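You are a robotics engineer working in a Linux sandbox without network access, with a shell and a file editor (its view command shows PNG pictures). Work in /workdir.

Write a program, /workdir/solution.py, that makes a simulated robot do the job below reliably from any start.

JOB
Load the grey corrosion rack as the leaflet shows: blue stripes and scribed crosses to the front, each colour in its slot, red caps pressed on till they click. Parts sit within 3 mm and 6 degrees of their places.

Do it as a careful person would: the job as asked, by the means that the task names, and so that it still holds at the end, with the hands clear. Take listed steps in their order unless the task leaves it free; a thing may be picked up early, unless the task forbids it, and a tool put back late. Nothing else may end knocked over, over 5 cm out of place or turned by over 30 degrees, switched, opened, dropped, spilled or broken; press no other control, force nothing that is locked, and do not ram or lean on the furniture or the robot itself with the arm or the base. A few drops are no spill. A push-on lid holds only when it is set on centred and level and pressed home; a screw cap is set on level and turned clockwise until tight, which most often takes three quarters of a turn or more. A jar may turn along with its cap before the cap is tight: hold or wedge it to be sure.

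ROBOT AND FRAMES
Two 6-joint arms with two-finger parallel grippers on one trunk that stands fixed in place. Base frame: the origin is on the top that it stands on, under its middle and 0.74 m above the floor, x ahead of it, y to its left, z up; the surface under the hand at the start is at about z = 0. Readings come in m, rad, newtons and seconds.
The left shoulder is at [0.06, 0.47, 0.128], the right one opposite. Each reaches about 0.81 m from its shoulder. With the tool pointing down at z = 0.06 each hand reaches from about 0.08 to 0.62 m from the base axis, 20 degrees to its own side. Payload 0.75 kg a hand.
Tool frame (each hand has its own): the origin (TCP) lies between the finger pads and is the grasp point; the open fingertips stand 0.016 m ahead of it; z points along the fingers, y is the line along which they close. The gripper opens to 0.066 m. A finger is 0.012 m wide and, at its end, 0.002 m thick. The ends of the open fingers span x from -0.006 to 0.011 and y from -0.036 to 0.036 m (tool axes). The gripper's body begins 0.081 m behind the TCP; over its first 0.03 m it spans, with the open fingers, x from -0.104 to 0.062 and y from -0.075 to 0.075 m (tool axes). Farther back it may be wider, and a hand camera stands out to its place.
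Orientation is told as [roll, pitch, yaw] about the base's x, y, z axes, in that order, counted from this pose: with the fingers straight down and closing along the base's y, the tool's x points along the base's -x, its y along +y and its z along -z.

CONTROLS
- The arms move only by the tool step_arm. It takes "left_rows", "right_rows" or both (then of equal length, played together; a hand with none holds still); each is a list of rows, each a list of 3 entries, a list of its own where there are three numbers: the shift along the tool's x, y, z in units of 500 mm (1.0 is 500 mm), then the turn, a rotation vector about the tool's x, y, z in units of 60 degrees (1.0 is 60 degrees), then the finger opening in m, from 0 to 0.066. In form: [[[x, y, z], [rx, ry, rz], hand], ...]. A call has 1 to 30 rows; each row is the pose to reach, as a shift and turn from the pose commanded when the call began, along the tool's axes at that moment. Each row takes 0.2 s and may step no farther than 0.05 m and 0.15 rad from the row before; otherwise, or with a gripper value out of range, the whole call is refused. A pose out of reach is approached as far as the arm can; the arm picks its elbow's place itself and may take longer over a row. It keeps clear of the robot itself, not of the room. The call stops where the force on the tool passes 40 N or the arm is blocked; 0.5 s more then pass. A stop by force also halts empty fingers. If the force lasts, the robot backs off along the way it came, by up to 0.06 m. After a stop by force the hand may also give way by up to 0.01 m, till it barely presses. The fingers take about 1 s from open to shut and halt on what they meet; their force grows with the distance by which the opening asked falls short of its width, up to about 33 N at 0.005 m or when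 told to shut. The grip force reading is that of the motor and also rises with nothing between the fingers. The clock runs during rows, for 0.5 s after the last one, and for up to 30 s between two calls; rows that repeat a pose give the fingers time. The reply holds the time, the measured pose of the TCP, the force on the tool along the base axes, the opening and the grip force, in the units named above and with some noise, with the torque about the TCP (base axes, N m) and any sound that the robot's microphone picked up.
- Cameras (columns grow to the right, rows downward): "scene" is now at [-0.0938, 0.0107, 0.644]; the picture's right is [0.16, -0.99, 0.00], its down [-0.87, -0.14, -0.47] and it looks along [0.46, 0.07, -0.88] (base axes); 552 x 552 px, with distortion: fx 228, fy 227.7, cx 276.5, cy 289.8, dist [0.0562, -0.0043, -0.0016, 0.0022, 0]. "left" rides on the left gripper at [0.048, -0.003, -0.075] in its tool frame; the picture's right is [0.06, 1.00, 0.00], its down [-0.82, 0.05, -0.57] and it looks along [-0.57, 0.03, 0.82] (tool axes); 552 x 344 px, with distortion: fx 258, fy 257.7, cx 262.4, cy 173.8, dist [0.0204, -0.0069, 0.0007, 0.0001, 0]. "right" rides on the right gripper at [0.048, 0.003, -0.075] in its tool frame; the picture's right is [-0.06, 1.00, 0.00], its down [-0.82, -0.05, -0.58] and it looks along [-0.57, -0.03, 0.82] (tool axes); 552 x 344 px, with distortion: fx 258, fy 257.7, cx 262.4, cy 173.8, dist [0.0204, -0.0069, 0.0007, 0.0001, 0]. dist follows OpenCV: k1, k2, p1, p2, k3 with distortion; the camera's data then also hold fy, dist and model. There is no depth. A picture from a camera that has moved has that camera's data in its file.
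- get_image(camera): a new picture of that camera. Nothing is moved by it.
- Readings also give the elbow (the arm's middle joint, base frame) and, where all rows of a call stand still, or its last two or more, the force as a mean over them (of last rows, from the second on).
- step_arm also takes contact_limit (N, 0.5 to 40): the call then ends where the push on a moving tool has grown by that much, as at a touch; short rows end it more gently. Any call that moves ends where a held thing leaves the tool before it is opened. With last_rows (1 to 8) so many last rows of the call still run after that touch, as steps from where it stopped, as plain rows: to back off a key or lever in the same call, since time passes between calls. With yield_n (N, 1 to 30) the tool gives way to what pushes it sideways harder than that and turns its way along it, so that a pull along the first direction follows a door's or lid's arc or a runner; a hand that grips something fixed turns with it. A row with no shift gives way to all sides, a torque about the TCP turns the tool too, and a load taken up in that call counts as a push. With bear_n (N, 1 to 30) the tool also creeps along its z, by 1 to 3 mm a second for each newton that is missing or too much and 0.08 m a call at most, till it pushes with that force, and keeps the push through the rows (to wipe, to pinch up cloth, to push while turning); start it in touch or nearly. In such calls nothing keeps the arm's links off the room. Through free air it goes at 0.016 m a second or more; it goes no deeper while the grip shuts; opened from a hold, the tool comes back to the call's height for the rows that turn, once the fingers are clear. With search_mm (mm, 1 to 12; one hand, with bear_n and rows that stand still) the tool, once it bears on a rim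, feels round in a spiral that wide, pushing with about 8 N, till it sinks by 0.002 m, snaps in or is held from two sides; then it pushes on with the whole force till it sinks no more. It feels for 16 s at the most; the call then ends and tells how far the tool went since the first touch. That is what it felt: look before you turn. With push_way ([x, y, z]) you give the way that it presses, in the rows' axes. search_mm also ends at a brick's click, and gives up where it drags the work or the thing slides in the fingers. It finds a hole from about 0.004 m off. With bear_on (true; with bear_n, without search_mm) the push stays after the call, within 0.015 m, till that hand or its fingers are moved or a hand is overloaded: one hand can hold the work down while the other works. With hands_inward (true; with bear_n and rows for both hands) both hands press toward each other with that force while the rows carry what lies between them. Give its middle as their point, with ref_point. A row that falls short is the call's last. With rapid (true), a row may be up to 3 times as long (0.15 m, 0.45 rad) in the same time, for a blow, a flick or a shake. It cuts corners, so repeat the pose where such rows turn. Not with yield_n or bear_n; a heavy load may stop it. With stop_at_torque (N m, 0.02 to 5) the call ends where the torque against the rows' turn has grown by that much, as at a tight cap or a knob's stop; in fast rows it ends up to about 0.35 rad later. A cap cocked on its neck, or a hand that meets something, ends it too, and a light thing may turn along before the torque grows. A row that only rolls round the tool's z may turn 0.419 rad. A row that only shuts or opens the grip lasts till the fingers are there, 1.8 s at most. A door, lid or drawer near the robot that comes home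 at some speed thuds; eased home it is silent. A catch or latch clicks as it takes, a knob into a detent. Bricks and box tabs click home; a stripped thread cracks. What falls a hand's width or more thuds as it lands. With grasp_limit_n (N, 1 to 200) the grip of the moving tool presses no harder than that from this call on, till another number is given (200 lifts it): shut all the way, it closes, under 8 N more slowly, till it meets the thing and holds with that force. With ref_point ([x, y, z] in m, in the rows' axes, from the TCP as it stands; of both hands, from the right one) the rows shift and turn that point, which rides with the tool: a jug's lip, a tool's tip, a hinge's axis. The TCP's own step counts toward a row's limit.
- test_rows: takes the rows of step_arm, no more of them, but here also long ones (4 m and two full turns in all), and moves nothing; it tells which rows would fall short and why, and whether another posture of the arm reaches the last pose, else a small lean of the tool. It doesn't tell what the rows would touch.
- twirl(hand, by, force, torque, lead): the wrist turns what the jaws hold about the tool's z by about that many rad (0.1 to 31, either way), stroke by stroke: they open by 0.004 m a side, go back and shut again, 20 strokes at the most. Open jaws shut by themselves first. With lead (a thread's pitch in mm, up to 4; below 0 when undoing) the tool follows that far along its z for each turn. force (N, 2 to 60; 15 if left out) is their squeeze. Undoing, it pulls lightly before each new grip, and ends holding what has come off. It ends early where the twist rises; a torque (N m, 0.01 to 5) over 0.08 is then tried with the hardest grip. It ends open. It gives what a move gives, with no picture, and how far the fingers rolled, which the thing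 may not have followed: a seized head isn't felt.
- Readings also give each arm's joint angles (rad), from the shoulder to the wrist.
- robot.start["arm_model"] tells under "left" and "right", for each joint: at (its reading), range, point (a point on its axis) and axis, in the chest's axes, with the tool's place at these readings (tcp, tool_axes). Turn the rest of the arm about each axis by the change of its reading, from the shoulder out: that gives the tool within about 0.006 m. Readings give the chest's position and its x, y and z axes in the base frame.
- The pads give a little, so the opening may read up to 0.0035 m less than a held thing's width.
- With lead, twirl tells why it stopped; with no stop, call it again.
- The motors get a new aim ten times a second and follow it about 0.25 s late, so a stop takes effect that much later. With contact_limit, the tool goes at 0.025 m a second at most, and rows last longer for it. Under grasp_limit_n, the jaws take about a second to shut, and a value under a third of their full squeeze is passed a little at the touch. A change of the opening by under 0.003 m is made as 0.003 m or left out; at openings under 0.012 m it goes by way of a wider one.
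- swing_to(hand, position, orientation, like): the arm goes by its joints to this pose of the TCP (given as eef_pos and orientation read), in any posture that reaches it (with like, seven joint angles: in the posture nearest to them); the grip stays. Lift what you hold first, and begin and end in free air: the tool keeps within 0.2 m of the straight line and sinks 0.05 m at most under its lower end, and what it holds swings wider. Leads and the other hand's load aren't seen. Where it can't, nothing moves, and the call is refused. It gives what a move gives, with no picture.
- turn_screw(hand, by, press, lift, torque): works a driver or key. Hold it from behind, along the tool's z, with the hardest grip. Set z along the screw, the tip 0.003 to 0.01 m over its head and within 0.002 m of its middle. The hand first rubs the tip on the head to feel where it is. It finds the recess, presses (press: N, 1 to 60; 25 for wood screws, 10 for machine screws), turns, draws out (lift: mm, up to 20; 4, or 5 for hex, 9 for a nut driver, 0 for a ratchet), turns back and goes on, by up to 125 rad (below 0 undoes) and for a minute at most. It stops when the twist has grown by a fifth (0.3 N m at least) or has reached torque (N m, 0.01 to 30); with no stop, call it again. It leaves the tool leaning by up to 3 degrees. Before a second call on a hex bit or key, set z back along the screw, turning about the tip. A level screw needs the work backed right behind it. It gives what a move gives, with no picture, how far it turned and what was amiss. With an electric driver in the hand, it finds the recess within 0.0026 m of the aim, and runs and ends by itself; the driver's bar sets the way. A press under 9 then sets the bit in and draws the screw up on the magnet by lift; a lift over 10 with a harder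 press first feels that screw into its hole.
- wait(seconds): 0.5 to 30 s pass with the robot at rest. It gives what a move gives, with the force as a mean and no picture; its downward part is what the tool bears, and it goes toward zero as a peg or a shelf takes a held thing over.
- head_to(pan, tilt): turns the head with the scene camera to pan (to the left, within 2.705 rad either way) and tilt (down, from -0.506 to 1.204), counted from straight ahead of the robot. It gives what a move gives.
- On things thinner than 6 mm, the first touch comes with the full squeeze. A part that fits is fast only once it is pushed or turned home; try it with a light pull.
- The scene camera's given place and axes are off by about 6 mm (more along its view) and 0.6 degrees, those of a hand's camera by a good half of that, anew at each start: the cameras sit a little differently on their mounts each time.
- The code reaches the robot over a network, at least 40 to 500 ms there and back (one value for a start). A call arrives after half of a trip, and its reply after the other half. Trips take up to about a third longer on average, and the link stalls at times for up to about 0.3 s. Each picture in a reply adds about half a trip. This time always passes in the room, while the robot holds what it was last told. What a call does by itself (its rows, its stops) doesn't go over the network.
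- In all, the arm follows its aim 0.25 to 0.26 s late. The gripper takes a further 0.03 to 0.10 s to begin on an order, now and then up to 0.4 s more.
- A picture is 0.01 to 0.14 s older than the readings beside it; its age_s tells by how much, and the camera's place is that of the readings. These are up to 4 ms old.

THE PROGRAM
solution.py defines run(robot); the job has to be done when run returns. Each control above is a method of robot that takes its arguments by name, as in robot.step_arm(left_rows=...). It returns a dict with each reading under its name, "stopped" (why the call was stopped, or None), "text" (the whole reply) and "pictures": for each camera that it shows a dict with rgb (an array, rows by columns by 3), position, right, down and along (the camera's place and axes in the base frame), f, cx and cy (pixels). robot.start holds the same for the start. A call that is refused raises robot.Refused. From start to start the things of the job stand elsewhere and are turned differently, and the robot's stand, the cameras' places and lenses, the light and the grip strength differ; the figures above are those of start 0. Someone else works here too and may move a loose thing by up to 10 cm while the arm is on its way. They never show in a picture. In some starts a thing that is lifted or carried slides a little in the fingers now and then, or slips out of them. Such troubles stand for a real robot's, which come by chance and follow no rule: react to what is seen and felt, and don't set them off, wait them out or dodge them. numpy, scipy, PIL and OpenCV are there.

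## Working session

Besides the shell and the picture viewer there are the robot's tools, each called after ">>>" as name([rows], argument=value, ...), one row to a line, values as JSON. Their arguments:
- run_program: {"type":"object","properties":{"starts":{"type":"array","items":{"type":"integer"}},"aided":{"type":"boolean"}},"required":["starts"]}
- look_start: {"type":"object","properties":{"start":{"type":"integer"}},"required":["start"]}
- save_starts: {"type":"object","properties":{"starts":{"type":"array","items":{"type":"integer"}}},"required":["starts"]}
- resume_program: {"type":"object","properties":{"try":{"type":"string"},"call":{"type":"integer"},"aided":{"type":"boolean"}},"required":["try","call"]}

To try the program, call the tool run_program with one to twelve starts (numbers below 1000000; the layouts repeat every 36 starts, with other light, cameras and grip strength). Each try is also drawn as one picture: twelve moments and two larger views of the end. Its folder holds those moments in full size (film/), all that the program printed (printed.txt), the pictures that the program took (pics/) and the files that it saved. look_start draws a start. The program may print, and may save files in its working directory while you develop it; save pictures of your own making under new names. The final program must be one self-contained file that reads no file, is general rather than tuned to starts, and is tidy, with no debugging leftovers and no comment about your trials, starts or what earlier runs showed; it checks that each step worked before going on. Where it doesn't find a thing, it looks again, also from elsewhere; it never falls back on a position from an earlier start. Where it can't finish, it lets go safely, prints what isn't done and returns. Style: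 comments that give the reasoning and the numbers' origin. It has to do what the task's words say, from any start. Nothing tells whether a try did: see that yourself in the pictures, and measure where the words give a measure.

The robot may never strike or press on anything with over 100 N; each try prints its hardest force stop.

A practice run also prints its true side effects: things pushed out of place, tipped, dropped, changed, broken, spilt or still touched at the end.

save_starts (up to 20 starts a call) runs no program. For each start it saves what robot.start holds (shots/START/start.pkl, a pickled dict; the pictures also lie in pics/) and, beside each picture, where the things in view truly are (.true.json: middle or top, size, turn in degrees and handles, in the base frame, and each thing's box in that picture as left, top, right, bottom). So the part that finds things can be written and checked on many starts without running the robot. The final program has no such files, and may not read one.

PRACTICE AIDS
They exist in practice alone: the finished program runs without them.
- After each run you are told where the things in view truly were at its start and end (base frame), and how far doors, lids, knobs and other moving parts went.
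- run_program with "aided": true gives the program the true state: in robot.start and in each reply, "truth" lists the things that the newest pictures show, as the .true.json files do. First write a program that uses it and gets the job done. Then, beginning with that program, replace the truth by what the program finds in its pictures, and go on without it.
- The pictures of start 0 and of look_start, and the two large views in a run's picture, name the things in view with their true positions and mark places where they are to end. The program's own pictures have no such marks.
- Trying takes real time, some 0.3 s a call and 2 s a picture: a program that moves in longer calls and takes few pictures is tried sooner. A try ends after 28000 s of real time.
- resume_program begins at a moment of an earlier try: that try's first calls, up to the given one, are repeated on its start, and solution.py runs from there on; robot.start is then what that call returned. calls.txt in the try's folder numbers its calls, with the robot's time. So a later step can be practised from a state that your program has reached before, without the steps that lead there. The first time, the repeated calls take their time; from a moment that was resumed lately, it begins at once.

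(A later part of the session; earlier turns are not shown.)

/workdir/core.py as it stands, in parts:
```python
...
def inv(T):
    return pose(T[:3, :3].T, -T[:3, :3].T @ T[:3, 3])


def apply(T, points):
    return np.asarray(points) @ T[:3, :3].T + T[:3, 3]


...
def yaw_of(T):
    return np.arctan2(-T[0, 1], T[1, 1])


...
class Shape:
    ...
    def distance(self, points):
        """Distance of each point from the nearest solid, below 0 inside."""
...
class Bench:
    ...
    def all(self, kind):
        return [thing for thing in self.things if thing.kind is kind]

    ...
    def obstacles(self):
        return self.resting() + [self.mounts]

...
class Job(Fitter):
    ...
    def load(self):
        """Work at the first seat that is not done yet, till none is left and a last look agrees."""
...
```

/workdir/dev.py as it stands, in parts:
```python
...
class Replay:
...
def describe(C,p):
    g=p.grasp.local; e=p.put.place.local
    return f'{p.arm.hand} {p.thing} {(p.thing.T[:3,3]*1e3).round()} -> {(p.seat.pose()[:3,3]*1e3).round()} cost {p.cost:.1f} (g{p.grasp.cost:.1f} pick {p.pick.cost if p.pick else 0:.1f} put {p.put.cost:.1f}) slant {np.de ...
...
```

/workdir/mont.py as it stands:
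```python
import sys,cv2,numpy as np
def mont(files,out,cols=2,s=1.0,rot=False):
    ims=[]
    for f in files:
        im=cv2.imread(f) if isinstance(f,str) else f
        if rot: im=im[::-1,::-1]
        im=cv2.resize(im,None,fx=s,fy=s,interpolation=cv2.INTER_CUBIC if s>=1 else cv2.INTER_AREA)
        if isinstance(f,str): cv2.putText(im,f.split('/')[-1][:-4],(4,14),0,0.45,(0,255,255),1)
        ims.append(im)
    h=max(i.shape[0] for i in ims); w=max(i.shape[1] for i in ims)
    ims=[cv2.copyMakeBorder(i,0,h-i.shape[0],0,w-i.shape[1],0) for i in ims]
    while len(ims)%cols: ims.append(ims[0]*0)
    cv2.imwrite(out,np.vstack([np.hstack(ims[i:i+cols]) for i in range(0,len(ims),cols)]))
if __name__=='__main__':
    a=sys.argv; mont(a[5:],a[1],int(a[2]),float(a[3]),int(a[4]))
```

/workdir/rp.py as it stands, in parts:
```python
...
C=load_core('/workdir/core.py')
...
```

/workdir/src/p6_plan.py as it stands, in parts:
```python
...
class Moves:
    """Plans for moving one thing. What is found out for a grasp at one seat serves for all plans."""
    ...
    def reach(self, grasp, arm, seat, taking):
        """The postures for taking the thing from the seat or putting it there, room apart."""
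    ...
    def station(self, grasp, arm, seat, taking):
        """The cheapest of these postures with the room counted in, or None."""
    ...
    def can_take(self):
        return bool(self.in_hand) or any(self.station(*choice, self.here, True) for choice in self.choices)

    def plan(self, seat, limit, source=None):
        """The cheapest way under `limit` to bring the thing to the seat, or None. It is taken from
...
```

```bash
cd /workdir && cat rp.py && cat tr.sh && cat dev.py | head -150 && ls runs/023_start8 | head -60
```

```text
"""Replay helpers: job,args,robot = start(run, call) replays from the last checkpoint at or before call till that call; pairs(run) gives the state at stereo pictures."""
from dev import *
from mont import mont
C=load_core('/workdir/core.py')
def state(run,call,until='stereo'):
    """job state on entering the stereo() whose second picture is `call` (replayed with the run's own code), with fresh views"""
    d=f'runs/{run}'; O=load_core(d+'/core_used.py')
    ck=max(int(f[-8:-4]) for f in glob.glob(d+'/ck*.pkl') if int(f[-8:-4])<call-1)
    r=Replay(d,ck); j,a=load(O,f'{d}/ck{ck:04d}.pkl',r); st=O.Job.stereo; O.print=lambda *a:None
    class Stop(BaseException): pass
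    def stereo(s,*a):
        if r.n>=call-2: raise Stop(a)
        return st(s,*a)
    O.Job.stereo=stereo
    try: j.advance(*a)
    except Stop as e:
        b=io.BytesIO(); save(O,(j,e.args[0]),'/tmp/st.pkl',r); sys.modules['core']=C; j,a=load(C,'/tmp/st.pkl',r); return j,a,r
def zoom(v,things,p,half=45,s=5,only=None,lab=''):
    im=draw(v,things,s,rot=False,only=only); u=(v.project(p)[0]*s).astype(int); h=half*s
    im=cv2.copyMakeBorder(im,h,h,h,h,0); u=u.clip(0,(v.width*s,v.height*s)); im=im[u[1]:u[1]+2*h,u[0]:u[0]+2*h][::-1,::-1].copy()
    cv2.putText(im,lab,(4,20),0,.7,(0,255,255),2); return im
def at_view(run,ck,call):
    """job from checkpoint ck with the arms as read at picture `call`, and that view"""
    ck=max(int(f[-8:-4]) for f in glob.glob(f'runs/{run}/ck*.pkl') if int(f[-8:-4])<=ck)
    r=Replay(f'runs/{run}',call-1); j,a=load(C,f'runs/{run}/ck{ck:04d}.pkl',r); sys.modules['core']=C
    rep=[e[2] for e in r.L[:call] if isinstance(e[2],dict) and 'left_eef_pos' in e[2]][-1]
    for arm in j.arms: arm.read(rep); vars(arm).setdefault('mount',None)
    cam=r.L[call][1]['camera']; return j,j.view(next((a for a in j.arms if a.hand==cam),None))
#!/bin/bash
# tr.sh run from to [grep -v pattern]
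awk -v a=$2 -v b=$3 '$1+0>=a && $1+0<=b && $1 ~ /^[0-9]+$/' runs/$1/trace.txt | grep -v "${4:-XXXX}" | sed -E 's/ +/ /g; s/ cpu [0-9.]+//; s/\[ /[/g' | cut -c1-${5:-170}
"""Development harness: call log, trace, overlays, checkpoints, replay."""
import sys,os,pickle,time,traceback,glob,io
os.environ.setdefault('OMP_NUM_THREADS','1'); os.environ.setdefault('OPENBLAS_NUM_THREADS','1')
import numpy as np, cv2
cv2.setNumThreads(1)
np.set_printoptions(precision=1,suppress=True,linewidth=190)
def load_core(path):
    import types
    m=types.ModuleType('core'); sys.modules['core']=m; exec(compile(open(path).read(),path,'exec'),m.__dict__); return m
def pack(r):
    r=dict(r); r['pictures']={k:{**p,'rgb':cv2.imencode('.png',p['rgb'],[cv2.IMWRITE_PNG_COMPRESSION,1])[1]} for k,p in (r.get('pictures') or {}).items()}; return r
def unpack(r):
    r=dict(r); r['pictures']={k:{**p,'rgb':cv2.imdecode(p['rgb'],1)} for k,p in r['pictures'].items()}; return r
def read_log(d):
    f=open(d+'/log.pkl','rb'); L=[]
    while 1:
        try: L.append(pickle.load(f))
        except Exception: return L
class Logged:
    def __init__(s,robot):
        s.r=robot; s.start=robot.start; s.Refused=robot.Refused; s.f=open('log.pkl','wb'); s.n=0; s.clock=0; s.real={}
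        pickle.dump(('start',{},pack(robot.start)),s.f)
    def __getattr__(s,name):
        def call(**k):
            t=time.time(); s.n+=1
            try: r=getattr(s.r,name)(**k)
            except s.Refused as e: pickle.dump((name,k,str(e)),s.f); s.f.flush(); T('REFUSED',name,str(e)[:200]); raise
            a=s.real.setdefault(name,[0,0,0]); a[0]+=1; a[1]+=time.time()-t; a[2]+=r.get('clock',s.clock)-s.clock; s.clock=r.get('clock',s.clock)
            pickle.dump((name,k,pack(r)),s.f); s.f.flush()
            if r.get('stopped') or r.get('heard'): T('  !!',name,r.get('stopped'),r.get('heard'))
            return r
        return call
class End(BaseException): pass
class Replay:
    class Refused(Exception): pass
    def __init__(s,d,n=0): s.L=read_log(d); s.n=n; s.start=unpack(s.L[0][2]); s.clock=0; s.real={}
    def __getattr__(s,name):
        def call(**k):
            if name=='wait' and (s.n+1>=len(s.L) or s.L[s.n+1][0]!='wait'):
                return unpack([e[2] for e in s.L[:s.n+1] if isinstance(e[2],dict) and 'left_eef_pos' in e[2]][-1])
            s.n+=1
            if s.n>=len(s.L) or s.L[s.n][0]!=name or s.L[s.n][1].get('camera')!=k.get('camera'): raise End(f'{s.n} wanted {name} {k.get("camera")}')
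            r=s.L[s.n][2]
            if isinstance(r,str): raise s.Refused(r)
            s.clock=r.get('clock',s.clock); return unpack(r)
        return call
G={'out':sys.stdout,'robot':None,'views':[],'ov':'ov'}
def T(*a):
    r=G['robot']; print(f'{r.n if r else 0:4d} {r.clock if r else 0:4.0f}',*a,file=G['out'],flush=True)
def kinds(C): return {k.name+str(i):k for i,k in enumerate([C.RACK,C.TRAY,C.STAND,C.LEAFLET,C.BAR,C.ROD,C.CAP,C.TUBE,C.FUNNEL,C.PANEL,C.MOUNTS])}
def save(C,obj,path,robot):
    ids={id(k):n for n,k in kinds(C).items()}; ids.update({id(k.shape):'s'+n for n,k in kinds(C).items()}); ids[id(robot)]='robot'
    class P(pickle.Pickler):
        def persistent_id(s,o): return ids.get(id(o))
    with open(path,'wb') as f: P(f).dump(obj)
def load(C,path,robot=None):
    K=kinds(C); K.update({'s'+n:k.shape for n,k in list(K.items())}); K['robot']=robot
    class U(pickle.Unpickler):
        def persistent_load(s,i): return K[i]
    return U(open(path,'rb')).load()
def draw(v,things,s=2,rot=None,only=None):
    im=cv2.resize(v.rgb[...,::-1].clip(0,255).astype(np.uint8),None,fx=s,fy=s,interpolation=cv2.INTER_CUBIC)
    for t in (only or things):
        for u in np.round((v.edges_of(t,things)[1]+.5)*s-.5).astype(int): im[u[1]:u[1]+1+(s>2),u[0]:u[0]+1+(s>2)]=(255,0,255) if im[min(u[1],len(im)-1),min(u[0],im.shape[1]-1)].min()>120 else (0,255,0)
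    return np.ascontiguousarray(im[::-1,::-1]) if (v.height<400 if rot is None else rot) else im
def mmdeg(x): return np.r_[x[:3]*1e3,x[3:]*57.3]
def instrument(C,robot,ck=True,fits=True):
    G['robot']=robot; os.makedirs(G['ov'],exist_ok=True)
    fit0=C.fit
    def fit(views,group,others,frame,*a,**k):
        T0=group[0].T; r=fit0(views,group,others,frame,*a,**k)
        if fits and not G.get('quiet'): T(f'      fit {group[0]} {len(views)}v {r[0]:.2f}',mmdeg(C.difference(frame,group[0].T@C.inv(T0)@frame)))
        return r
    C.fit=fit
    def wrap(cls,name,pre=None,post=None):
        if not hasattr(cls,name): return
        f=getattr(cls,name)
        def g(*a,**k):
            if pre: pre(*a,**k)
            t=time.process_time()
            try: r=f(*a,**k)
            except Exception as e:
                if post: post(e,time.process_time()-t,*a,**k)
                raise
            if post: post(r,time.process_time()-t,*a,**k)
            return r
        setattr(cls,name,g)
    def q0(*a,**k): G['quiet']=1
    def q1(r,t,v,th,*a,**k): G['quiet']=0; T(f'      recognise {th} {r:.2f}',th.T[:3,3]*1e3,th.T[:3,2])
    wrap(C,'recognise',q0,q1)
    def flush(job,tag):
        for n,v in G['views']:
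            im=draw(v,job.things); cv2.putText(im,f'{n} {tag}',(4,22),0,.8,(0,255,255),2); cv2.imwrite(f'{G["ov"]}/{n:04d}.jpg',im,[1,88])
        G['views'].clear()
    G['flush']=flush
    def seen(r,t,job,*a,**k):
        if not isinstance(r,Exception): G['views'].append((robot.n,r))
    wrap(C.Bench,'picture',None,seen)
    def chk0(job,*a): chk(job,*a)
    def quiet(name):
        def post(r,t,job,*a,**k):
            T(f'   {name}',*[x for x in a if isinstance(x,C.Thing)],'->',f'{r:.2f}' if isinstance(r,float) else r,f'cpu {t:.1f}'); flush(job,name)
        return post
    def si(r,t,job,v,th,*a): T(f'   sits {th} {r[0]:.2f} askew {r[1]}',mmdeg(C.difference(th.T@C.at(*th.shape.middle),r[2]@C.at(*th.shape.middle))))
    wrap(C.Job,'sits',None,si)
    for n in ('look_again','measure_held','verify','inspect','find_rack','relocate','review','track_down','try_guesses'): wrap(C.Job,n,None,quiet(n))
    wrap(C.Job,'advance',chk0); wrap(C.Job,'recover',lambda j:(chk0(j),T('RECOVER')))
    def adj(r,t,job,*a):
        T('   adjust rms',np.sqrt((r**2).mean(1)),'rack',job.rack.T[:2,3]*1e3,f'{C.yaw_of(job.rack.T)*57.3:.1f} cpu {t:.1f}')
        for arm in job.arms: T('      ',arm.errors*1e3)
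    wrap(C.Bench,'adjust',None,adj)
    def trav(job,arm,*a,**k):
        if job.floor and len(G['views'])and G['views'][-1][1].height<400:
            keep=[x for x in G['views'] if x[1].height>400]; G['views'][:]=[x for x in G['views'] if x[1].height<400]; flush(job,'cal'); G['views'][:]=keep
    wrap(C.Bench,'travel',trav)
    def chk(job,*a,**k):
        if ck:
            for arm in job.arms: arm.reply={k:v for k,v in arm.reply.items() if k!='pictures'}
            save(C,(job,a),f'ck{robot.n:04d}.pkl',robot)
    def co(job,p): T('MOVE',describe(C,p))
    wrap(C.Job,'carry_out',co); wrap(C.Job,'press',lambda j,c:T('PRESS'),quiet('press'))
    wrap(C.Job,'choose',None,lambda r,t,*a:T(f'   choose cpu {t:.1f}',r if isinstance(r,Exception) else ''))
    wrap(C.Job,'survey',None,lambda r,t,job,*a:(chk(job),flush(job,'survey'),T(f'survey cpu {t:.1f}',mmdeg(job.scene_error))))
    def ln(r,t,arm,X,step=0,point=(0,0,0),**k): T('        line',(C.apply(arm.T,point)-C.apply(X,point))*1e3,f'{np.linalg.norm(C.difference(arm.T,X)[3:])*1e3:.0f}mrad gap {arm.gap*1e3:.1f}','' if k.get('rest',1) else '~')
    wrap(C.Arm,'line',None,ln)
    wrap(C.Arm,'fingers',None,lambda r,t,arm,o,**k:T(f'        fingers {o*1e3:.0f} -> {arm.gap*1e3:.1f}'))
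def describe(C,p):
    g=p.grasp.local; e=p.put.place.local
    return f'{p.arm.hand} {p.thing} {(p.thing.T[:3,3]*1e3).round()} -> {(p.seat.pose()[:3,3]*1e3).round()} cost {p.cost:.1f} (g{p.grasp.cost:.1f} pick {p.pick.cost if p.pick else 0:.1f} put {p.put.cost:.1f}) slant {np.degrees(np.arccos(np.clip(-g[2,2],-1,1))):.0f} cam {"low" if g[0,2]<0 else "high"} open {p.grasp.opening*1e3:.0f} depth {p.put.place.depth*1e3:.0f} q {p.pick.q if p.pick else 0} {p.put.q}'
def main(robot,script):
    import shutil; shutil.copy('/workdir/core.py','core_used.py')
    C=load_core('core_used.py'); r=Logged(robot); G['out']=open('trace.txt','w'); instrument(C,r); t=time.time()
    out=sys.stdout
    said=[]
    def pr(*a,**k): T('PRINT',*a); said.append(' '.join(map(str,a)))
    C.print=pr
    try: script(C,r)
    except Exception: T(traceback.format_exc()); print(traceback.format_exc()[-200:])
    import collections; print('; '.join(f'{s[:70]} x{n}' for s,n in list(collections.Counter(said).items())[:10]))
    T(f'done real {time.time()-t:.0f} cpu {time.process_time():.0f}',{k:np.round(v).tolist() for k,v in r.real.items()})
def start_no(): return int(os.getcwd().split('start')[-1])
def resume(C,robot,path,base):
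    open('base.txt','w').write(str(base))
    j,a=load(C,path,robot); fresh=C.Job(robot)
    for k,v in vars(fresh).items(): vars(j).setdefault(k,v)
    for arm,f in zip(j.arms,fresh.arms):
        for k,v in vars(f).items(): vars(arm).setdefault(k,v)
    for t in j.things:
        for k,v in vars(C.Thing(t.kind,t.local)).items(): vars(t).setdefault(k,v)
        t.failures=[]
calls.txt
ck0076.pkl
ck0105.pkl
ck0109.pkl
ck0133.pkl
ck0167.pkl
ck0181.pkl
ck0208.pkl
ck0222.pkl
ck0251.pkl
ck0280.pkl
ck0307.pkl
ck0332.pkl
ck0358.pkl
ck0389.pkl
ck0425.pkl
ck0454.pkl
ck0482.pkl
core_used.py
film
film.png
log.pkl
ov
pics
printed.txt
solution.py
trace.txt
```

```bash
cd /workdir && cat > q.py <<'E'
import sys
from rp import *
run,ck=sys.argv[1],int(sys.argv[2])
j,a=load(C,f'runs/{run}/ck{ck:04d}.pkl',Replay(f'runs/{run}',ck))
for t in j.things: print(t,(t.middle*1e3).round(),f'yaw {np.degrees(C.yaw_of(t.T)):.0f} doubt {t.doubt*1e3:.1f}')
bar=[t for t in j.all(C.BAR) if not t.seat][0]
pts=C.apply(bar.T,bar.kind.skin)
for o in j.obstacles():
    if o is not bar:
        d=o.shape.distance(C.apply(C.inv(o.T),pts)).min()
        if d<0.06: print('near',o,round(d*1e3,1))
m=C.Moves(j.arms,bar,j.obstacles())
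for g,arm in m.choices:
    r=m.reach(g,arm,m.here,True)
    if r:
        s=m.station(g,arm,m.here,True)
        if s: print(arm.hand,round(g.cost,1),round(s.cost,1))
print(m.can_take())
E
python q.py 023_start8 389; python q.py 023_start9 400 | tail -22
```

```text
rack [357.  95.  26.] yaw -0 doubt 1.4
leaflet [622.  29. 141.] yaw -1 doubt 8.0
tray [ 384. -249.   18.] yaw -3 doubt 1.1
rod [428. 130.  70.] yaw -0 doubt 0.5
rod [427.  59.  70.] yaw -0 doubt 0.5
tube [428. 206.  73.] yaw -0 doubt 0.5
tube [427. -17.  73.] yaw -0 doubt 0.5
stand [308. 389.  15.] yaw 2 doubt 8.0
panel panel [337. 480.  50.] yaw 2 doubt 8.0
panel panel [339. 420.  50.] yaw 2 doubt 8.0
panel panel [341. 360.  50.] yaw 2 doubt 8.0
panel panel [343. 300.  51.] yaw 2 doubt 8.0
panel panel [273. 478.  50.] yaw 2 doubt 8.0
panel panel [275. 418.  50.] yaw 2 doubt 8.0
panel panel [277. 358.  50.] yaw 2 doubt 8.0
panel panel [280. 298.  51.] yaw 2 doubt 8.0
bar [352.  95.  34.] yaw -0 doubt 0.5
bar [408. 427.  11.] yaw -4 doubt 1.3
funnel [427. -17. 120.] yaw -0 doubt 0.5
funnel [428. 206. 121.] yaw -0 doubt 0.5
cap [428. 130. 114.] yaw -0 doubt 0.5
cap [427.  59. 114.] yaw -0 doubt 0.5
near rack 39.1
near tube 55.5
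near stand 22.9
near panel panel 55.9
near panel panel 50.1
near panel panel 44.2
near panel panel 39.9
False
rod [434. -71.  70.] yaw -0 doubt 0.5
tube [ 433. -219.   73.] yaw -0 doubt 0.5
tube [435.   6.  73.] yaw -0 doubt 0.5
stand [362. 266.  15.] yaw -8 doubt 8.0
panel panel [407. 351.  50.] yaw -8 doubt 8.0
panel panel [398. 292.  50.] yaw -8 doubt 8.0
panel panel [390. 232.  50.] yaw -8 doubt 8.0
panel panel [381. 173.  50.] yaw -8 doubt 8.0
panel panel [344. 360.  50.] yaw -8 doubt 8.0
panel panel [335. 301.  50.] yaw -8 doubt 8.0
panel panel [326. 241.  51.] yaw -8 doubt 8.0
panel panel [318. 182.  51.] yaw -8 doubt 8.0
bar [ 358. -106.   34.] yaw -0 doubt 0.5
bar [475. 268.  11.] yaw 175 doubt 1.3
funnel [ 433. -219.  120.] yaw -0 doubt 0.5
funnel [435.   7. 120.] yaw -0 doubt 0.5
cap [ 433. -141.  113.] yaw -0 doubt 0.5
cap [435. -70. 114.] yaw -0 doubt 0.5
near leaflet 19.9
near stand 40.3
near panel panel 57.8
False
```

```bash
cd /workdir && cat lay.py tp.py tpa.sh; ls v/lay | wc -l
```

```text
"""top views of truth layouts"""
from dev import *
from mont import mont
C=load_core('core.py'); ims=[]
col={'rack':(110,110,110),'tray':(170,220,230),'stand':(60,100,150),'bar':(255,200,150),'cap':(0,0,255),'funnel':(0,140,255),'leaflet':(235,235,235),'rod':(0,0,0),'tube':(200,0,200),'panel':(0,160,0)}
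for k in sys.argv[1:]:
    j=load(C,f'v/lay/{k}.pkl',None); im=np.full((330,620,3),255,np.uint8); px=lambda P:np.c_[310-P[:,1]*450,325-P[:,0]*450].astype(np.int32)
    for t in sorted(j.things,key=lambda t:-t.shape.radius):
        for h in t.shape.hulls: cv2.fillConvexPoly(im,cv2.convexHull(px(C.apply(t.T,h))),col[t.kind.name])
    for h in C.SIDE:
        c=tuple(px(C.shoulder(h)[None])[0].tolist()); cv2.circle(im,c,49,0,1); cv2.circle(im,c,int(.58*450),(180,180,180),1)
    cv2.putText(im,k,(290,320),0,.8,0,2); cv2.rectangle(im,(0,0),(619,329),0); ims.append(im)
    print(k,*[f'{t.kind.name[0]}{(t.middle*1e3).round().astype(int).tolist()}{"" if t.T[2,2]>.9 else "lying"+str(t.T[:3,2].round(1).tolist())}' for t in j.things if t.kind in (C.CAP,C.FUNNEL,C.BAR)])
mont(ims,'v/a.png',2,1)
"""Offline planning test on saved start pictures with an ideal arm (no close looks)."""
from dev import *
C=load_core(os.environ.get('CORE','core.py'))
class Fake:
    n=0;clock=0
    class Refused(Exception): pass
    def __init__(s,k):
        s.start=pickle.load(open(f'shots/{k}/start.pkl','rb')); s.pic=s.start; s.swings=0; s.rows=0
        if os.path.exists(f'runs/008_start{k}/scene.pkl'): s.pic=pickle.load(open(f'runs/008_start{k}/scene.pkl','rb'))
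    def get_image(s,camera): return s.pic
def ideal(arm,q): arm.q=q; arm.T=arm.true_pose(q); arm.aim=q
def swing(arm,q): arm.robot.swings+=1; ideal(arm,q)
def follow(arm,p,**k): arm.robot.rows+=len(p); ideal(arm,p[-1])
C.Arm.anchor=swing; C.Arm.follow=follow
def fingers(arm,o,**k): arm.gap=o if o else (G['k'].width-.7)*1e-3
C.Arm.fingers=fingers; C.Arm.relax=lambda a:None
J=C.Job; J.look_again=lambda *a:True; J.update=lambda *a:None; J.measure_held=lambda *a:False; J.verify=lambda *a:None; J.press=lambda *a:None
co=J.carry_out
def carry(j,p):
    G['k']=p.grasp.grip; G['log'].append(f'{p.thing.kind.name[:1]}{p.arm.hand[0].upper()}{p.cost:.0f}'+('*' if not p.put.place.depth else '^' if p.seat in j.sources else ''))
    if V: print(describe(C,p))
    co(j,p)
J.carry_out=carry
tr=J.travel
def travel(j,arm,goal):
    try: tr(j,arm,goal)
    except C.Trouble:
        if V:
            room=j.room(arm)
            for q0 in (arm.q,goal):
                L=C.ladder(arm,q0); print('  NOWAY',q0,arm.true_pose(q0)[:3,3]*1e3,[(round(arm.true_pose(q)[2,3]*1e3),round(room.spare(arm,q,arm.gap,.03,arm.held)*1e3)) for q in L])
        raise
J.travel=travel
V='-v' in sys.argv
def inspect(j,t): t.doubt=.001; return True
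J.inspect=inspect; J.stereo=lambda *a:(None,None); J.press=lambda j,c:setattr(c,'clicked',True); J.view=lambda *a:None
C.ATTEMPTS=5; C.print=lambda s:G['log'].append(f'[{s[17:]}]'); J.review=lambda j:None
for k in [int(a) for a in sys.argv[1:] if a[0]!='-']:
    r=Fake(k); j=load(C,f'v/lay/{k}.pkl',r); t=time.process_time(); G['log']=[]; j.floor=0; j.lost=[]
    for a in j.arms: ideal(a,a.solutions(C.tool_pose((0.25, 0.55 * C.SIDE[a.hand], 0.28)))[0]); a.anchored=True
    for a in j.arms: a.trim=np.zeros((2,6))
    for t_ in j.things: t_.askew=False; t_.doubt=.001 if t_.kind is not C.LEAFLET else .008
    j.sources+=[C.socket(C.FUNNEL,j.tray,xy,C.TRAY_TOP,35) for xy in C.TRAY_FUNNELS]
    for s in j.sources:
        if s.kind is C.PANEL: s.entries.append(s.home._replace(local=s.home.local@C.at(yaw=np.pi)))
    for p,c in zip(j.all(C.PANEL),'black black yellow yellow red red green green'.split()): p.colour=c
    try: j.load()
    except Exception as e: G['log'].append(repr(e)); V and traceback.print_exc()
    L=G['log']; print(k,*[x for i,x in enumerate(L) if x[0]!='[' or x not in L[:i]],f'cpu {time.process_time()-t:.0f}',flush=True)
#!/bin/bash
cp core.py v/core_tp.py; for k in "$@"; do echo $k; done | CORE=v/core_tp.py xargs -P2 -I{} sh -c 'timeout 280 python tp.py {} || echo {} TIMEOUT' 2>&1
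36
```

```bash
cd /workdir && cat >> q.py <<'E'
for d in (5,3,1.3):
    for o in j.things: o.doubt=min(o.doubt,d*1e-3)
    m=C.Moves(j.arms,bar,j.obstacles())
    p=m.plan(a[0],C.HARDEST)
    print(d,m.can_take(),p and describe(C,p))
E
python q.py 023_start8 389|tail -3; python q.py 023_start9 400 | tail -3; python lay.py 8 9 11 35 5 7
```

```text
5 False None
3 True left bar [408. 427.  -0.] -> [347.   5.  29.] cost 6.8 (g1.9 pick 2.6 put 2.3) slant 0 cam high open 49 depth 5 q [-0.   0.2  2.1 -0.   0.9 -1.5] [-1.   0.7  1.1 -0.   1.3 -2.5]
1.3 True left bar [408. 427.  -0.] -> [347.   5.  29.] cost 5.9 (g1.9 pick 1.7 put 2.3) slant 0 cam high open 49 depth 5 q [-0.   0.2  2.1 -0.   0.9 -1.5] [-1.   0.7  1.1 -0.   1.3 -2.5]
5 False None
3 True None
1.3 True None
8 b[410, 428, 11] b[517, 342, 11] f[157, -316, 36] f[371, -343, 46] c[311, -221, 17]lying[0.4, 0.9, -0.0] c[287, -92, 7]lying[-0.0, -1.0, 0.0]
9 b[183, 256, 11] b[467, 271, 11] f[159, -93, 36] f[537, -323, 36] c[219, -474, 17]lying[-0.8, -0.6, 0.0] c[295, -288, 7]lying[1.0, 0.2, -0.0]
11 b[372, 256, 11] b[485, 232, 11] f[448, -568, 36] f[633, -297, 36] c[249, -362, 17]lying[0.8, -0.6, -0.0] c[250, -299, 7]lying[-0.5, -0.8, 0.0]
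35 b[456, 222, 11] b[658, 206, 11] f[189, -116, 36] f[353, -624, 36] c[275, -387, 17]lying[1.0, -0.3, 0.0] c[278, -289, 7]lying[-0.0, -1.0, 0.0]
5 b[428, 420, 11] b[535, 496, 11] f[311, -405, 36] f[554, -240, 36] c[222, -172, 20] c[212, -103, 17]lying[0.8, 0.5, -0.0]
7 b[424, 267, 11] b[687, 153, 11] f[124, -271, 36] f[407, -391, 46] c[313, -420, 17]lying[-0.1, -1.0, 0.0] c[307, -360, 20]
```

View /workdir/v/a.png

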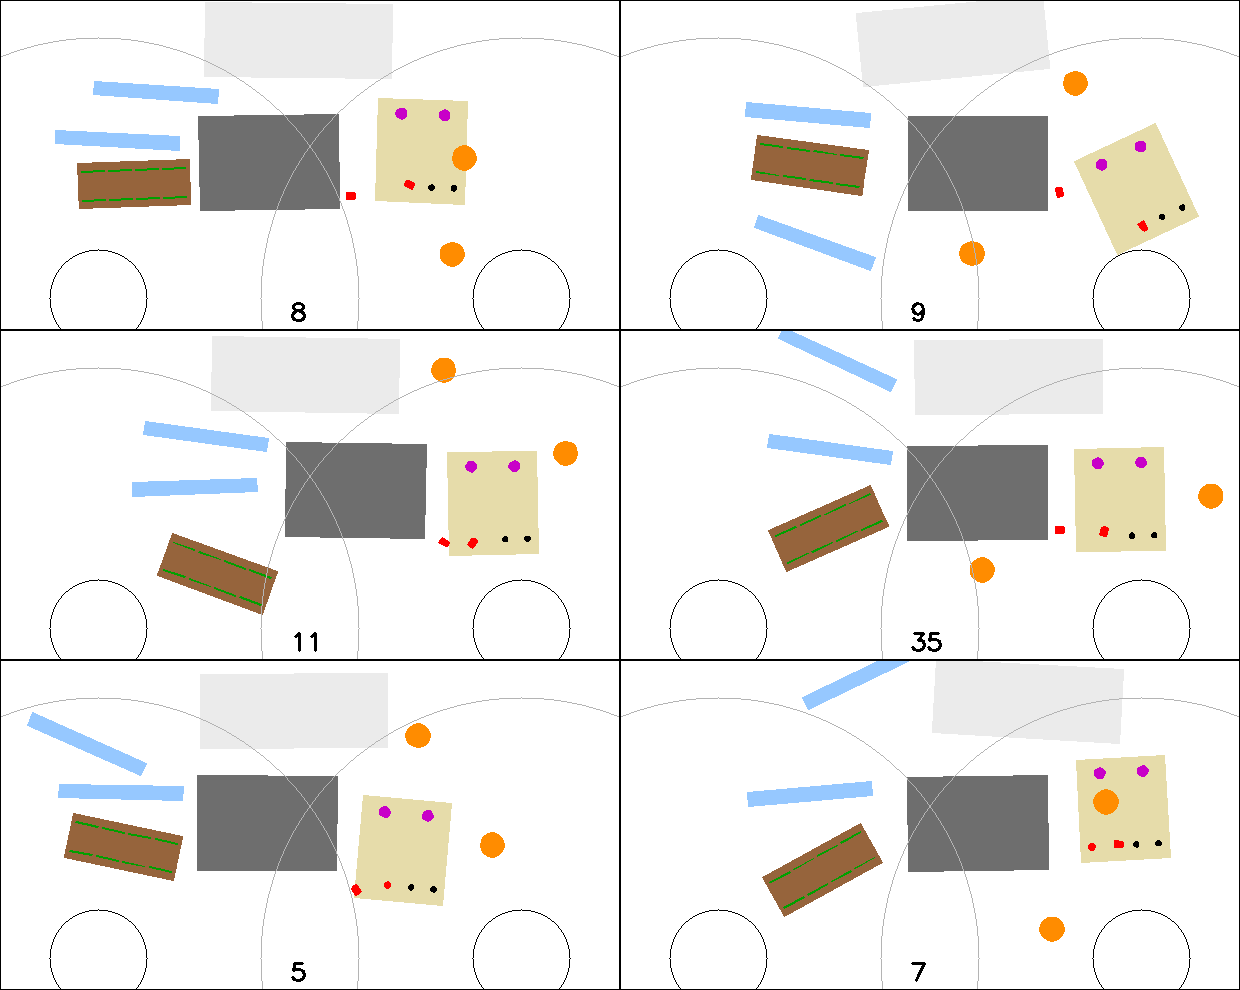

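```bash
cd /workdir && python q.py 023_start9 400 | head -3; grep -n "MOVE\|PRINT\|!!" runs/023_start7/trace.txt | sed -E 's/ +/ /g; s/ q \[.*//' | cut -d: -f2- | cut -c1-150
```

```text
rack [ 363. -106.   26.] yaw -0 doubt 1.7
leaflet [602. -47. 141.] yaw 6 doubt 8.0
tray [ 303. -460.   18.] yaw 25 doubt 1.5
 76 147 MOVE right rod [ 311. -509. 10.] -> [432. -72. 23.] cost 0.2 (g0.0 pick 0.0 put 0.1) slant 0 cam high open 30 depth 26
 104 195 MOVE right rod [ 307. -463. 10.] -> [ 431. -142. 22.] cost 0.0 (g0.0 pick 0.0 put 0.0) slant 0 cam high open 30 depth 26
 131 237 MOVE right cap [ 307. -360. 10.] -> [432. -72. 103.] cost 1.7 (g0.9 pick 0.7 put 0.0) slant 15 cam low open 29 depth 12
 171 299 !! step_arm None snap
 173 301 MOVE right cap [ 314. -410. 17.] -> [ 431. -143. 102.] cost 7.4 (g4.3 pick 2.6 put 0.5) slant 75 cam low open 29 depth 12
 213 368 !! step_arm None snap
 215 370 MOVE right tube [ 467. -480. 10.] -> [432. 5. 21.] cost 0.6 (g0.6 pick 0.0 put 0.0) slant 30 cam low open 42 depth 28
 243 414 MOVE right tube [ 463. -385. 10.] -> [ 430. -220. 21.] cost 0.0 (g0.0 pick 0.0 put 0.0) slant 0 cam high open 42 depth 28
 248 426 PRINT Trying again, as the tube lies otherwise than it seemed.
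 248 426 MOVE right tube [ 468. -381. 10.] -> [ 430. -220. 21.] cost 0.0 (g0.0 pick 0.0 put 0.0) slant 0 cam high open 42 depth 28
 275 468 MOVE right funnel [ 400. -398. 10.] -> [432. 4. 84.] cost 0.6 (g0.6 pick 0.1 put 0.0) slant 30 cam low open 66 depth 38
 306 518 MOVE right funnel [ 123. -269. 0.] -> [ 429. -220. 83.] cost 0.0 (g0.0 pick 0.0 put 0.0) slant 0 cam high open 66 depth 38
 345 576 PRINT Trying again, as the bar is not where it was.
 460 749 MOVE left bar [427. 266. 0.] -> [ 289. -107. 22.] cost 2.2 (g0.7 pick 0.7 put 0.9) slant 20 cam low open 49 depth 29
 513 836 MOVE right bar [ 291. -104. 24.] -> [ 357. -105. 24.] cost 2.4 (g0.4 pick 0.4 put 1.6) slant 0 cam high open 49 depth 29
 549 896 PRINT Trying again, as the bar is not where it was.
 657 1064 MOVE left bar [685. 158. 0.] -> [ 160. -240. 0.] cost 5.2 (g2.9 pick 1.5 put 0.8) slant 40 cam low open 49 depth 0
 690 1127 PRINT Trying again, as the bar is not where it was.
 703 1153 MOVE right bar [ 160. -243. 1.] -> [ 289. -106. 24.] cost 1.3 (g0.4 pick 0.1 put 0.8) slant 0 cam high open 49 depth 29
 740 1216 MOVE left red panel [188. 302. 14.] -> [286. -76. 31.] cost 1.4 (g0.2 pick 0.2 put 1.0) slant 20 cam low open 28 depth 9
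 769 1266 MOVE right red panel [287. -75. 31.] -> [ 351. -196. 30.] cost 1.7 (g0.1 pick 0.1 put 1.6) slant 10 cam low open 28 depth 5
 801 1327 MOVE left black panel [271. 281. 14.] -> [ 350. -136. 31.] cost 3.6 (g1.0 pick 0.6 put 2.0) slant 40 cam low open 28 depth 5
 840 1391 PRINT Trying again, as the black panel is not home in its seat.
 840 1391 MOVE right black panel [ 357. -140. 42.] -> [ 351. -137. 30.] cost 0.8 (g0.0 pick 0.0 put 0.7) slant 0 cam high open 28 depth 9
 852 1415 PRINT Trying again, as the fingers closed to 0 mm on the black panel.
 860 1433 MOVE right black panel [ 355. -139. 42.] -> [ 351. -137. 30.] cost 1.1 (g0.1 pick 0.0 put 1.0) slant 10 cam low open 28 depth 9
 870 1455 PRINT Trying again, as the fingers closed to 0 mm on the black panel.
 878 1473 MOVE right black panel [ 355. -139. 42.] -> [ 351. -137. 30.] cost 1.2 (g0.5 pick 0.0 put 0.7) slant 10 cam high open 28 depth 9
 890 1498 PRINT Trying again, as the fingers closed to 0 mm on the black panel.
 913 1542 MOVE left black panel [242. 336. 14.] -> [ 352. -137. 30.] cost 4.8 (g1.0 pick 1.9 put 1.9) slant 40 cam low open 28 depth 5
 981 1666 PRINT Trying again, as the black panel does not go into its seat.
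 982 1667 MOVE left black panel [ 357. -139. 56.] -> [351. -18. 29.] cost 2.9 (g0.0 pick 0.0 put 2.9) slant 44 cam low open 28 depth 5 q 0 [-0.8 0.4 1
1002 1697 MOVE right green panel [269. 148. 13.] -> [353. -76. 30.] cost 2.6 (g1.0 pick 0.6 put 1.0) slant 40 cam low open 28 depth 9
1031 1749 PRINT Trying again, as the green panel has slid in the fingers.
1032 1752 MOVE right green panel [363. -70. 50.] -> [353. -76. 30.] cost 4.9 (g0.0 pick 0.0 put 0.9) slant 38 cam low open 28 depth 9 q 0 [ 0.7 0.3 1.
1037 1761 PRINT Trying again, as the green panel has slid in the fingers.
1038 1764 MOVE right green panel [365. -83. 77.] -> [ 285. -196. 30.] cost 1.0 (g0.0 pick 0.0 put 1.0) slant 40 cam low open 28 depth 9 q 0 [ 0.5 0. 2
1068 1811 MOVE left green panel [241. 201. 14.] -> [353. -76. 31.] cost 2.8 (g1.0 pick 0.0 put 1.8) slant 30 cam low open 28 depth 5
1098 1858 MOVE right black panel [352. -18. 30.] -> [244. 198. 14.] cost 7.8 (g4.5 pick 2.4 put 0.9) slant 50 cam low open 16 depth 17
1104 1876 PRINT Trying again, as the black panel is not where it was.
1117 1904 MOVE right black panel [354. -19. 30.] -> [272. 145. 14.] cost 6.8 (g3.9 pick 2.6 put 0.3) slant 40 cam low open 16 depth 17
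1147 1956 MOVE left yellow panel [329. 173. 14.] -> [353. -19. 30.] cost 2.1 (g0.1 pick 0.0 put 2.0) slant 10 cam low open 28 depth 5
1178 2007 MOVE left yellow panel [302. 226. 14.] -> [ 285. -136. 30.] cost 1.7 (g1.0 pick 0.4 put 0.2) slant 40 cam low open 28 depth 15
1211 2060 MOVE left red panel [216. 250. 14.] -> [287. -75. 29.] cost 1.0 (g0.2 pick 0.0 put 0.8) slant 20 cam low open 28 depth 15
1241 2108 MOVE left black panel [272. 147. 14.] -> [288. -15. 30.] cost 0.8 (g0.1 pick 0.0 put 0.7) slant 10 cam low open 28 depth 9
1283 2186 PRINT Trying again, as the red panel is not home in its seat.
1283 2186 MOVE right red panel [ 350. -196. 29.] -> [ 349. -201. 30.] cost 6.1 (g5.6 pick 0.2 put 0.3) slant 60 cam low open 64 depth 15
1322 2266 PRINT Not done: panels of the rear row.
```

```bash
cd /workdir && cat ins.py; python ins.py panel 023_start5 023_start7 023_start8 023_start9
```

```text
"""insertion attempts from traces: python ins.py kind run.. ; per attempt: settle residual | probe residual"""
import sys,re,numpy as np
kind=sys.argv[1]
for run in sys.argv[2:]:
    cur=None
    def out():
        if not cur or kind not in cur['name']: return
        segs=cur['segs'][1:]; s=''
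        for k,seg in enumerate(segs):
            if len(seg)<2 or seg[0]=='F': continue
            ok=k+1<len(segs) and segs[k+1][:1]==['F']
            seg=[x for x in seg if x!='F']
            i=-1 if ok and cur['depth']<=9 else -2
            if len(seg)<1-i: continue
            s+=f" {'OK' if ok else 'x'}({seg[i-1][0]:.1f},{seg[i-1][1]:.1f}|{seg[i][0]:.1f},{seg[i][1]:.1f},{seg[i][2]:.1f})"
        print(run[-9:],cur['n'],cur['name'][:5],cur['to'],'sl',cur['slant'],'d',cur['depth'],s[:210])
    for l in open(f'runs/{run}/trace.txt'):
        m=re.search(r'(\d+) +\d+ MOVE (.*?) \[.*-> \[(.*?)\].*slant (\d+).*depth (\d+)',l)
        if m: out(); cur=dict(n=m[1],name=m[2],to=','.join(x.strip('.') for x in m[3].split()[:2]),slant=m[4],depth=int(m[5]),segs=[[]]); continue
        if not cur: continue
        if 'measure_held' in l: cur['segs'].append([])
        elif ' fingers ' in l: cur['segs'][-1].append('F')
        elif ' line [' in l: cur['segs'][-1].append([float(x) for x in l.split('[')[1].split(']')[0].split()])
        elif 'PRINT' in l or 'PRESS' in l: out(); cur=None
    out()
23_start5 950 left  353,5 sl 10 d 5  OK(-1.8,-1.5|-1.0,0.1,1.5)
23_start5 977 left  353,65 sl 0 d 9  OK(-1.4,-1.1|-0.7,0.3,1.8)
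23_start5 1002 left  353,125 sl 0 d 9  OK(0.0,2.2|-0.6,-0.6,-0.3)
23_start5 1028 left  353,185 sl 0 d 15 
23_start5 1046 left  353,185 sl 0 d 15  OK(-0.5,1.9|0.4,-1.0,0.6)
23_start5 1076 left  287,5 sl 20 d 15  OK(-0.7,-1.4|0.2,0.4,-0.6)
23_start5 1106 left  287,126 sl 0 d 15 
23_start5 1137 left  287,126 sl 10 d 15  OK(0.1,0.9|-0.0,-0.1,1.2)
23_start5 1169 left  286,185 sl 0 d 15 
23_start5 1173 left  286,185 sl 10 d 15 
23_start5 1178 left  286,185 sl 0 d 15  OK(-0.0,-2.1|-0.1,0.4,1.1)
23_start7 740 left  286,-76 sl 20 d 9  OK(-0.7,-1.7|-1.7,-0.0,0.6)
23_start7 769 right 351,-196 sl 10 d 5  OK(-0.3,-1.1|-0.2,1.6,1.7)
23_start7 801 left  350,-136 sl 40 d 5  OK(0.8,-1.8|2.9,-0.6,3.9)
23_start7 840 right 351,-137 sl 0 d 9 
23_start7 860 right 351,-137 sl 10 d 9 
23_start7 878 right 351,-137 sl 10 d 9 
23_start7 913 left  352,-137 sl 40 d 5  x(-0.5,-1.6|0.9,-0.7,6.1) x(0.3,-1.2|0.8,0.0,6.4) x(-0.9,-1.5|0.1,-0.4,6.1) x(-0.1,-1.4|0.2,-2.2,6.2) x(-2.5,-0.9|-0.8,-0.9,6.3) x(0.5,-1.6|1.8,-0.3,5.7)
23_start7 982 left  351,-18 sl 44 d 5  OK(-1.8,-1.3|-0.9,-0.2,1.2)
23_start7 1002 right 353,-76 sl 40 d 9  x(0.9,2.0|0.1,3.8,6.3)
23_start7 1032 right 353,-76 sl 38 d 9 
23_start7 1038 right 285,-196 sl 40 d 9  x(5.2,0.1|5.9,4.5,10.2) OK(-0.5,-0.2|-0.2,1.6,0.9)
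23_start7 1068 left  353,-76 sl 30 d 5  OK(-0.7,-1.2|1.4,0.8,2.9)
23_start7 1098 right 244,198 sl 50 d 17 
23_start7 1117 right 272,145 sl 40 d 17  OK(-0.3,1.3|0.8,0.0,-0.1)
23_start7 1147 left  353,-19 sl 10 d 5  OK(-1.1,-1.2|-0.0,1.6,2.5)
23_start7 1178 left  285,-136 sl 40 d 15  OK(-1.8,-2.4|-1.1,-0.6,-0.2)
23_start7 1211 left  287,-75 sl 20 d 15  OK(0.3,-0.2|0.1,-1.2,1.4)
23_start7 1241 left  288,-15 sl 10 d 9  OK(-0.3,-2.2|-0.4,-1.0,0.8)
23_start7 1283 right 349,-201 sl 60 d 15  OK(-0.5,0.2|0.2,1.4,2.1)
23_start8 396 left  347,5 sl 10 d 5  OK(-1.4,-2.0|-1.0,-0.0,1.2)
23_start8 425 left  348,65 sl 0 d 9  OK(-0.7,-2.2|-1.2,-0.5,0.8)
23_start8 454 left  348,125 sl 0 d 9  OK(0.2,1.3|-0.3,-1.1,-0.9)
23_start8 482 left  348,185 sl 10 d 5  OK(-0.5,2.2|-0.5,-0.4,1.1)
23_start9 406 left  353,-196 sl 50 d 5  OK(-2.6,-2.5|-1.8,-0.5,3.0)
23_start9 436 left  353,-136 sl 40 d 5  OK(-1.2,-1.8|-1.3,0.1,0.2)
23_start9 464 left  353,-76 sl 20 d 5  OK(-1.1,-1.6|-0.4,-0.6,2.0)
23_start9 490 left  354,-17 sl 10 d 5  OK(-0.6,-2.0|-0.6,0.4,1.5)
```

```bash
cd /workdir && ./tr.sh 023_start7 815 858 'fit ' 150; ls runs/023_start7/ov | awk '$1+0>815 && $1+0<915' | tr '\n' ' '; cat ovz.py
```

```text
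 815 1354 measure_held -> False
 816 1358 line [1.8 0.8 -2.6] 5mrad gap 1.0 
 817 1359 line [1.5 -0.6 3.2] 9mrad gap 1.0 
 818 1361 line [-1.5 1.3 -3.3] 13mrad gap 1.0 
 819 1362 line [0.5 -0.6 2.6] 4mrad gap 1.0 
 820 1364 line [0.1 0.4 -0.4] 1mrad gap 1.0 
 821 1366 line [0.4 1.2 2.8] 3mrad gap 1.0 
 822 1368 line [0.8 -1.8 2.6] 11mrad gap 1.0 
 823 1370 line [2.9 -0.6 3.9] 7mrad gap 1.0 
 826 1372 measure_held -> False
 828 1376 fingers 28 -> 28.0
 829 1378 line [-0.3 -0. 3.6] 10mrad gap 28.0 ~
 832 1379 sits black panel 0.45 askew True [-10.4 0.7 11.3 -3.3 -21.2 -0.7]
 835 1385 sits black panel 0.17 askew False [-0. 0.3 0. 0.5 0.1 -0. ]
 837 1386 sits black panel 0.19 askew False [0.2 0.5 -0.2 0.5 0.9 -0.1]
 840 1391 sits black panel 0.15 askew False [-0.9 0.7 -0.9 0.2 -0.5 0. ]
 840 1391 verify black panel -> the black panel is not home in its seat
 840 1391 PRINT Trying again, as the black panel is not home in its seat.
 840 1391 RECOVER
 840 1391 choose 
 840 1391 MOVE right black panel [357. -140. 42.] -> [351. -137. 30.] cost 0.8 (g0.0 pick 0.0 put 0.7) slant 0 cam high open 28 depth 9 q [0.9 0.4 1.4
 842 1396 fingers 66 -> 66.1
 843 1397 fingers 28 -> 28.0
 846 1404 look_again black panel -> True
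 847 1406 line [0.9 0. -0.1] 8mrad gap 28.0 ~
 848 1408 line [0.9 1. 0.7] 6mrad gap 28.0 
 849 1409 line [-0.9 0.1 0.3] 10mrad gap 28.0 
 850 1411 fingers 0 -> 0.0
 851 1412 fingers 28 -> 28.0
 852 1415 line [-0.7 -0.1 2.1] 9mrad gap 28.0 
 852 1415 PRINT Trying again, as the fingers closed to 0 mm on the black panel.
 852 1415 RECOVER
 858 1432 fingers 66 -> 66.1
0825.jpg 0826.jpg 0831.jpg 0832.jpg 0835.jpg 0837.jpg 0840.jpg 0846.jpg 0856.jpg 0860.jpg 0865.jpg 0874.jpg 0878.jpg 0883.jpg 0894.jpg 0897.jpg 0900.jpg 0903.jpg 0907.jpg 0910.jpg 0913.jpg """Zoomed overlays from a run: python ovz.py run kind zoom call[:kind] ... (crop round the thing of that kind nearest to the held/last moved)"""
import sys,cv2,numpy as np
from mont import mont
run=sys.argv[1]; cols=int(sys.argv[2]); s=float(sys.argv[3]); ims=[]
for a in sys.argv[4:]:
    n,*box=a.split(','); im=cv2.imread(f'runs/{run}/ov/{int(n):04d}.jpg')
    if box: x,y,w,h=map(int,box); im=im[y:y+h,x:x+w].copy()
    cv2.putText(im,n,(4,im.shape[0]-8),0,.8,(0,255,255),2); ims.append(im)
mont(ims,'v/a.png',cols,s)
```

```bash
cd /workdir && python ovz.py 023_start7 2 1 825,250,150,650,420 826,250,150,650,420 831,250,150,650,420 832,250,150,650,420 835,250,150,650,420 846,250,150,650,420
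```

```text
(no output)
```

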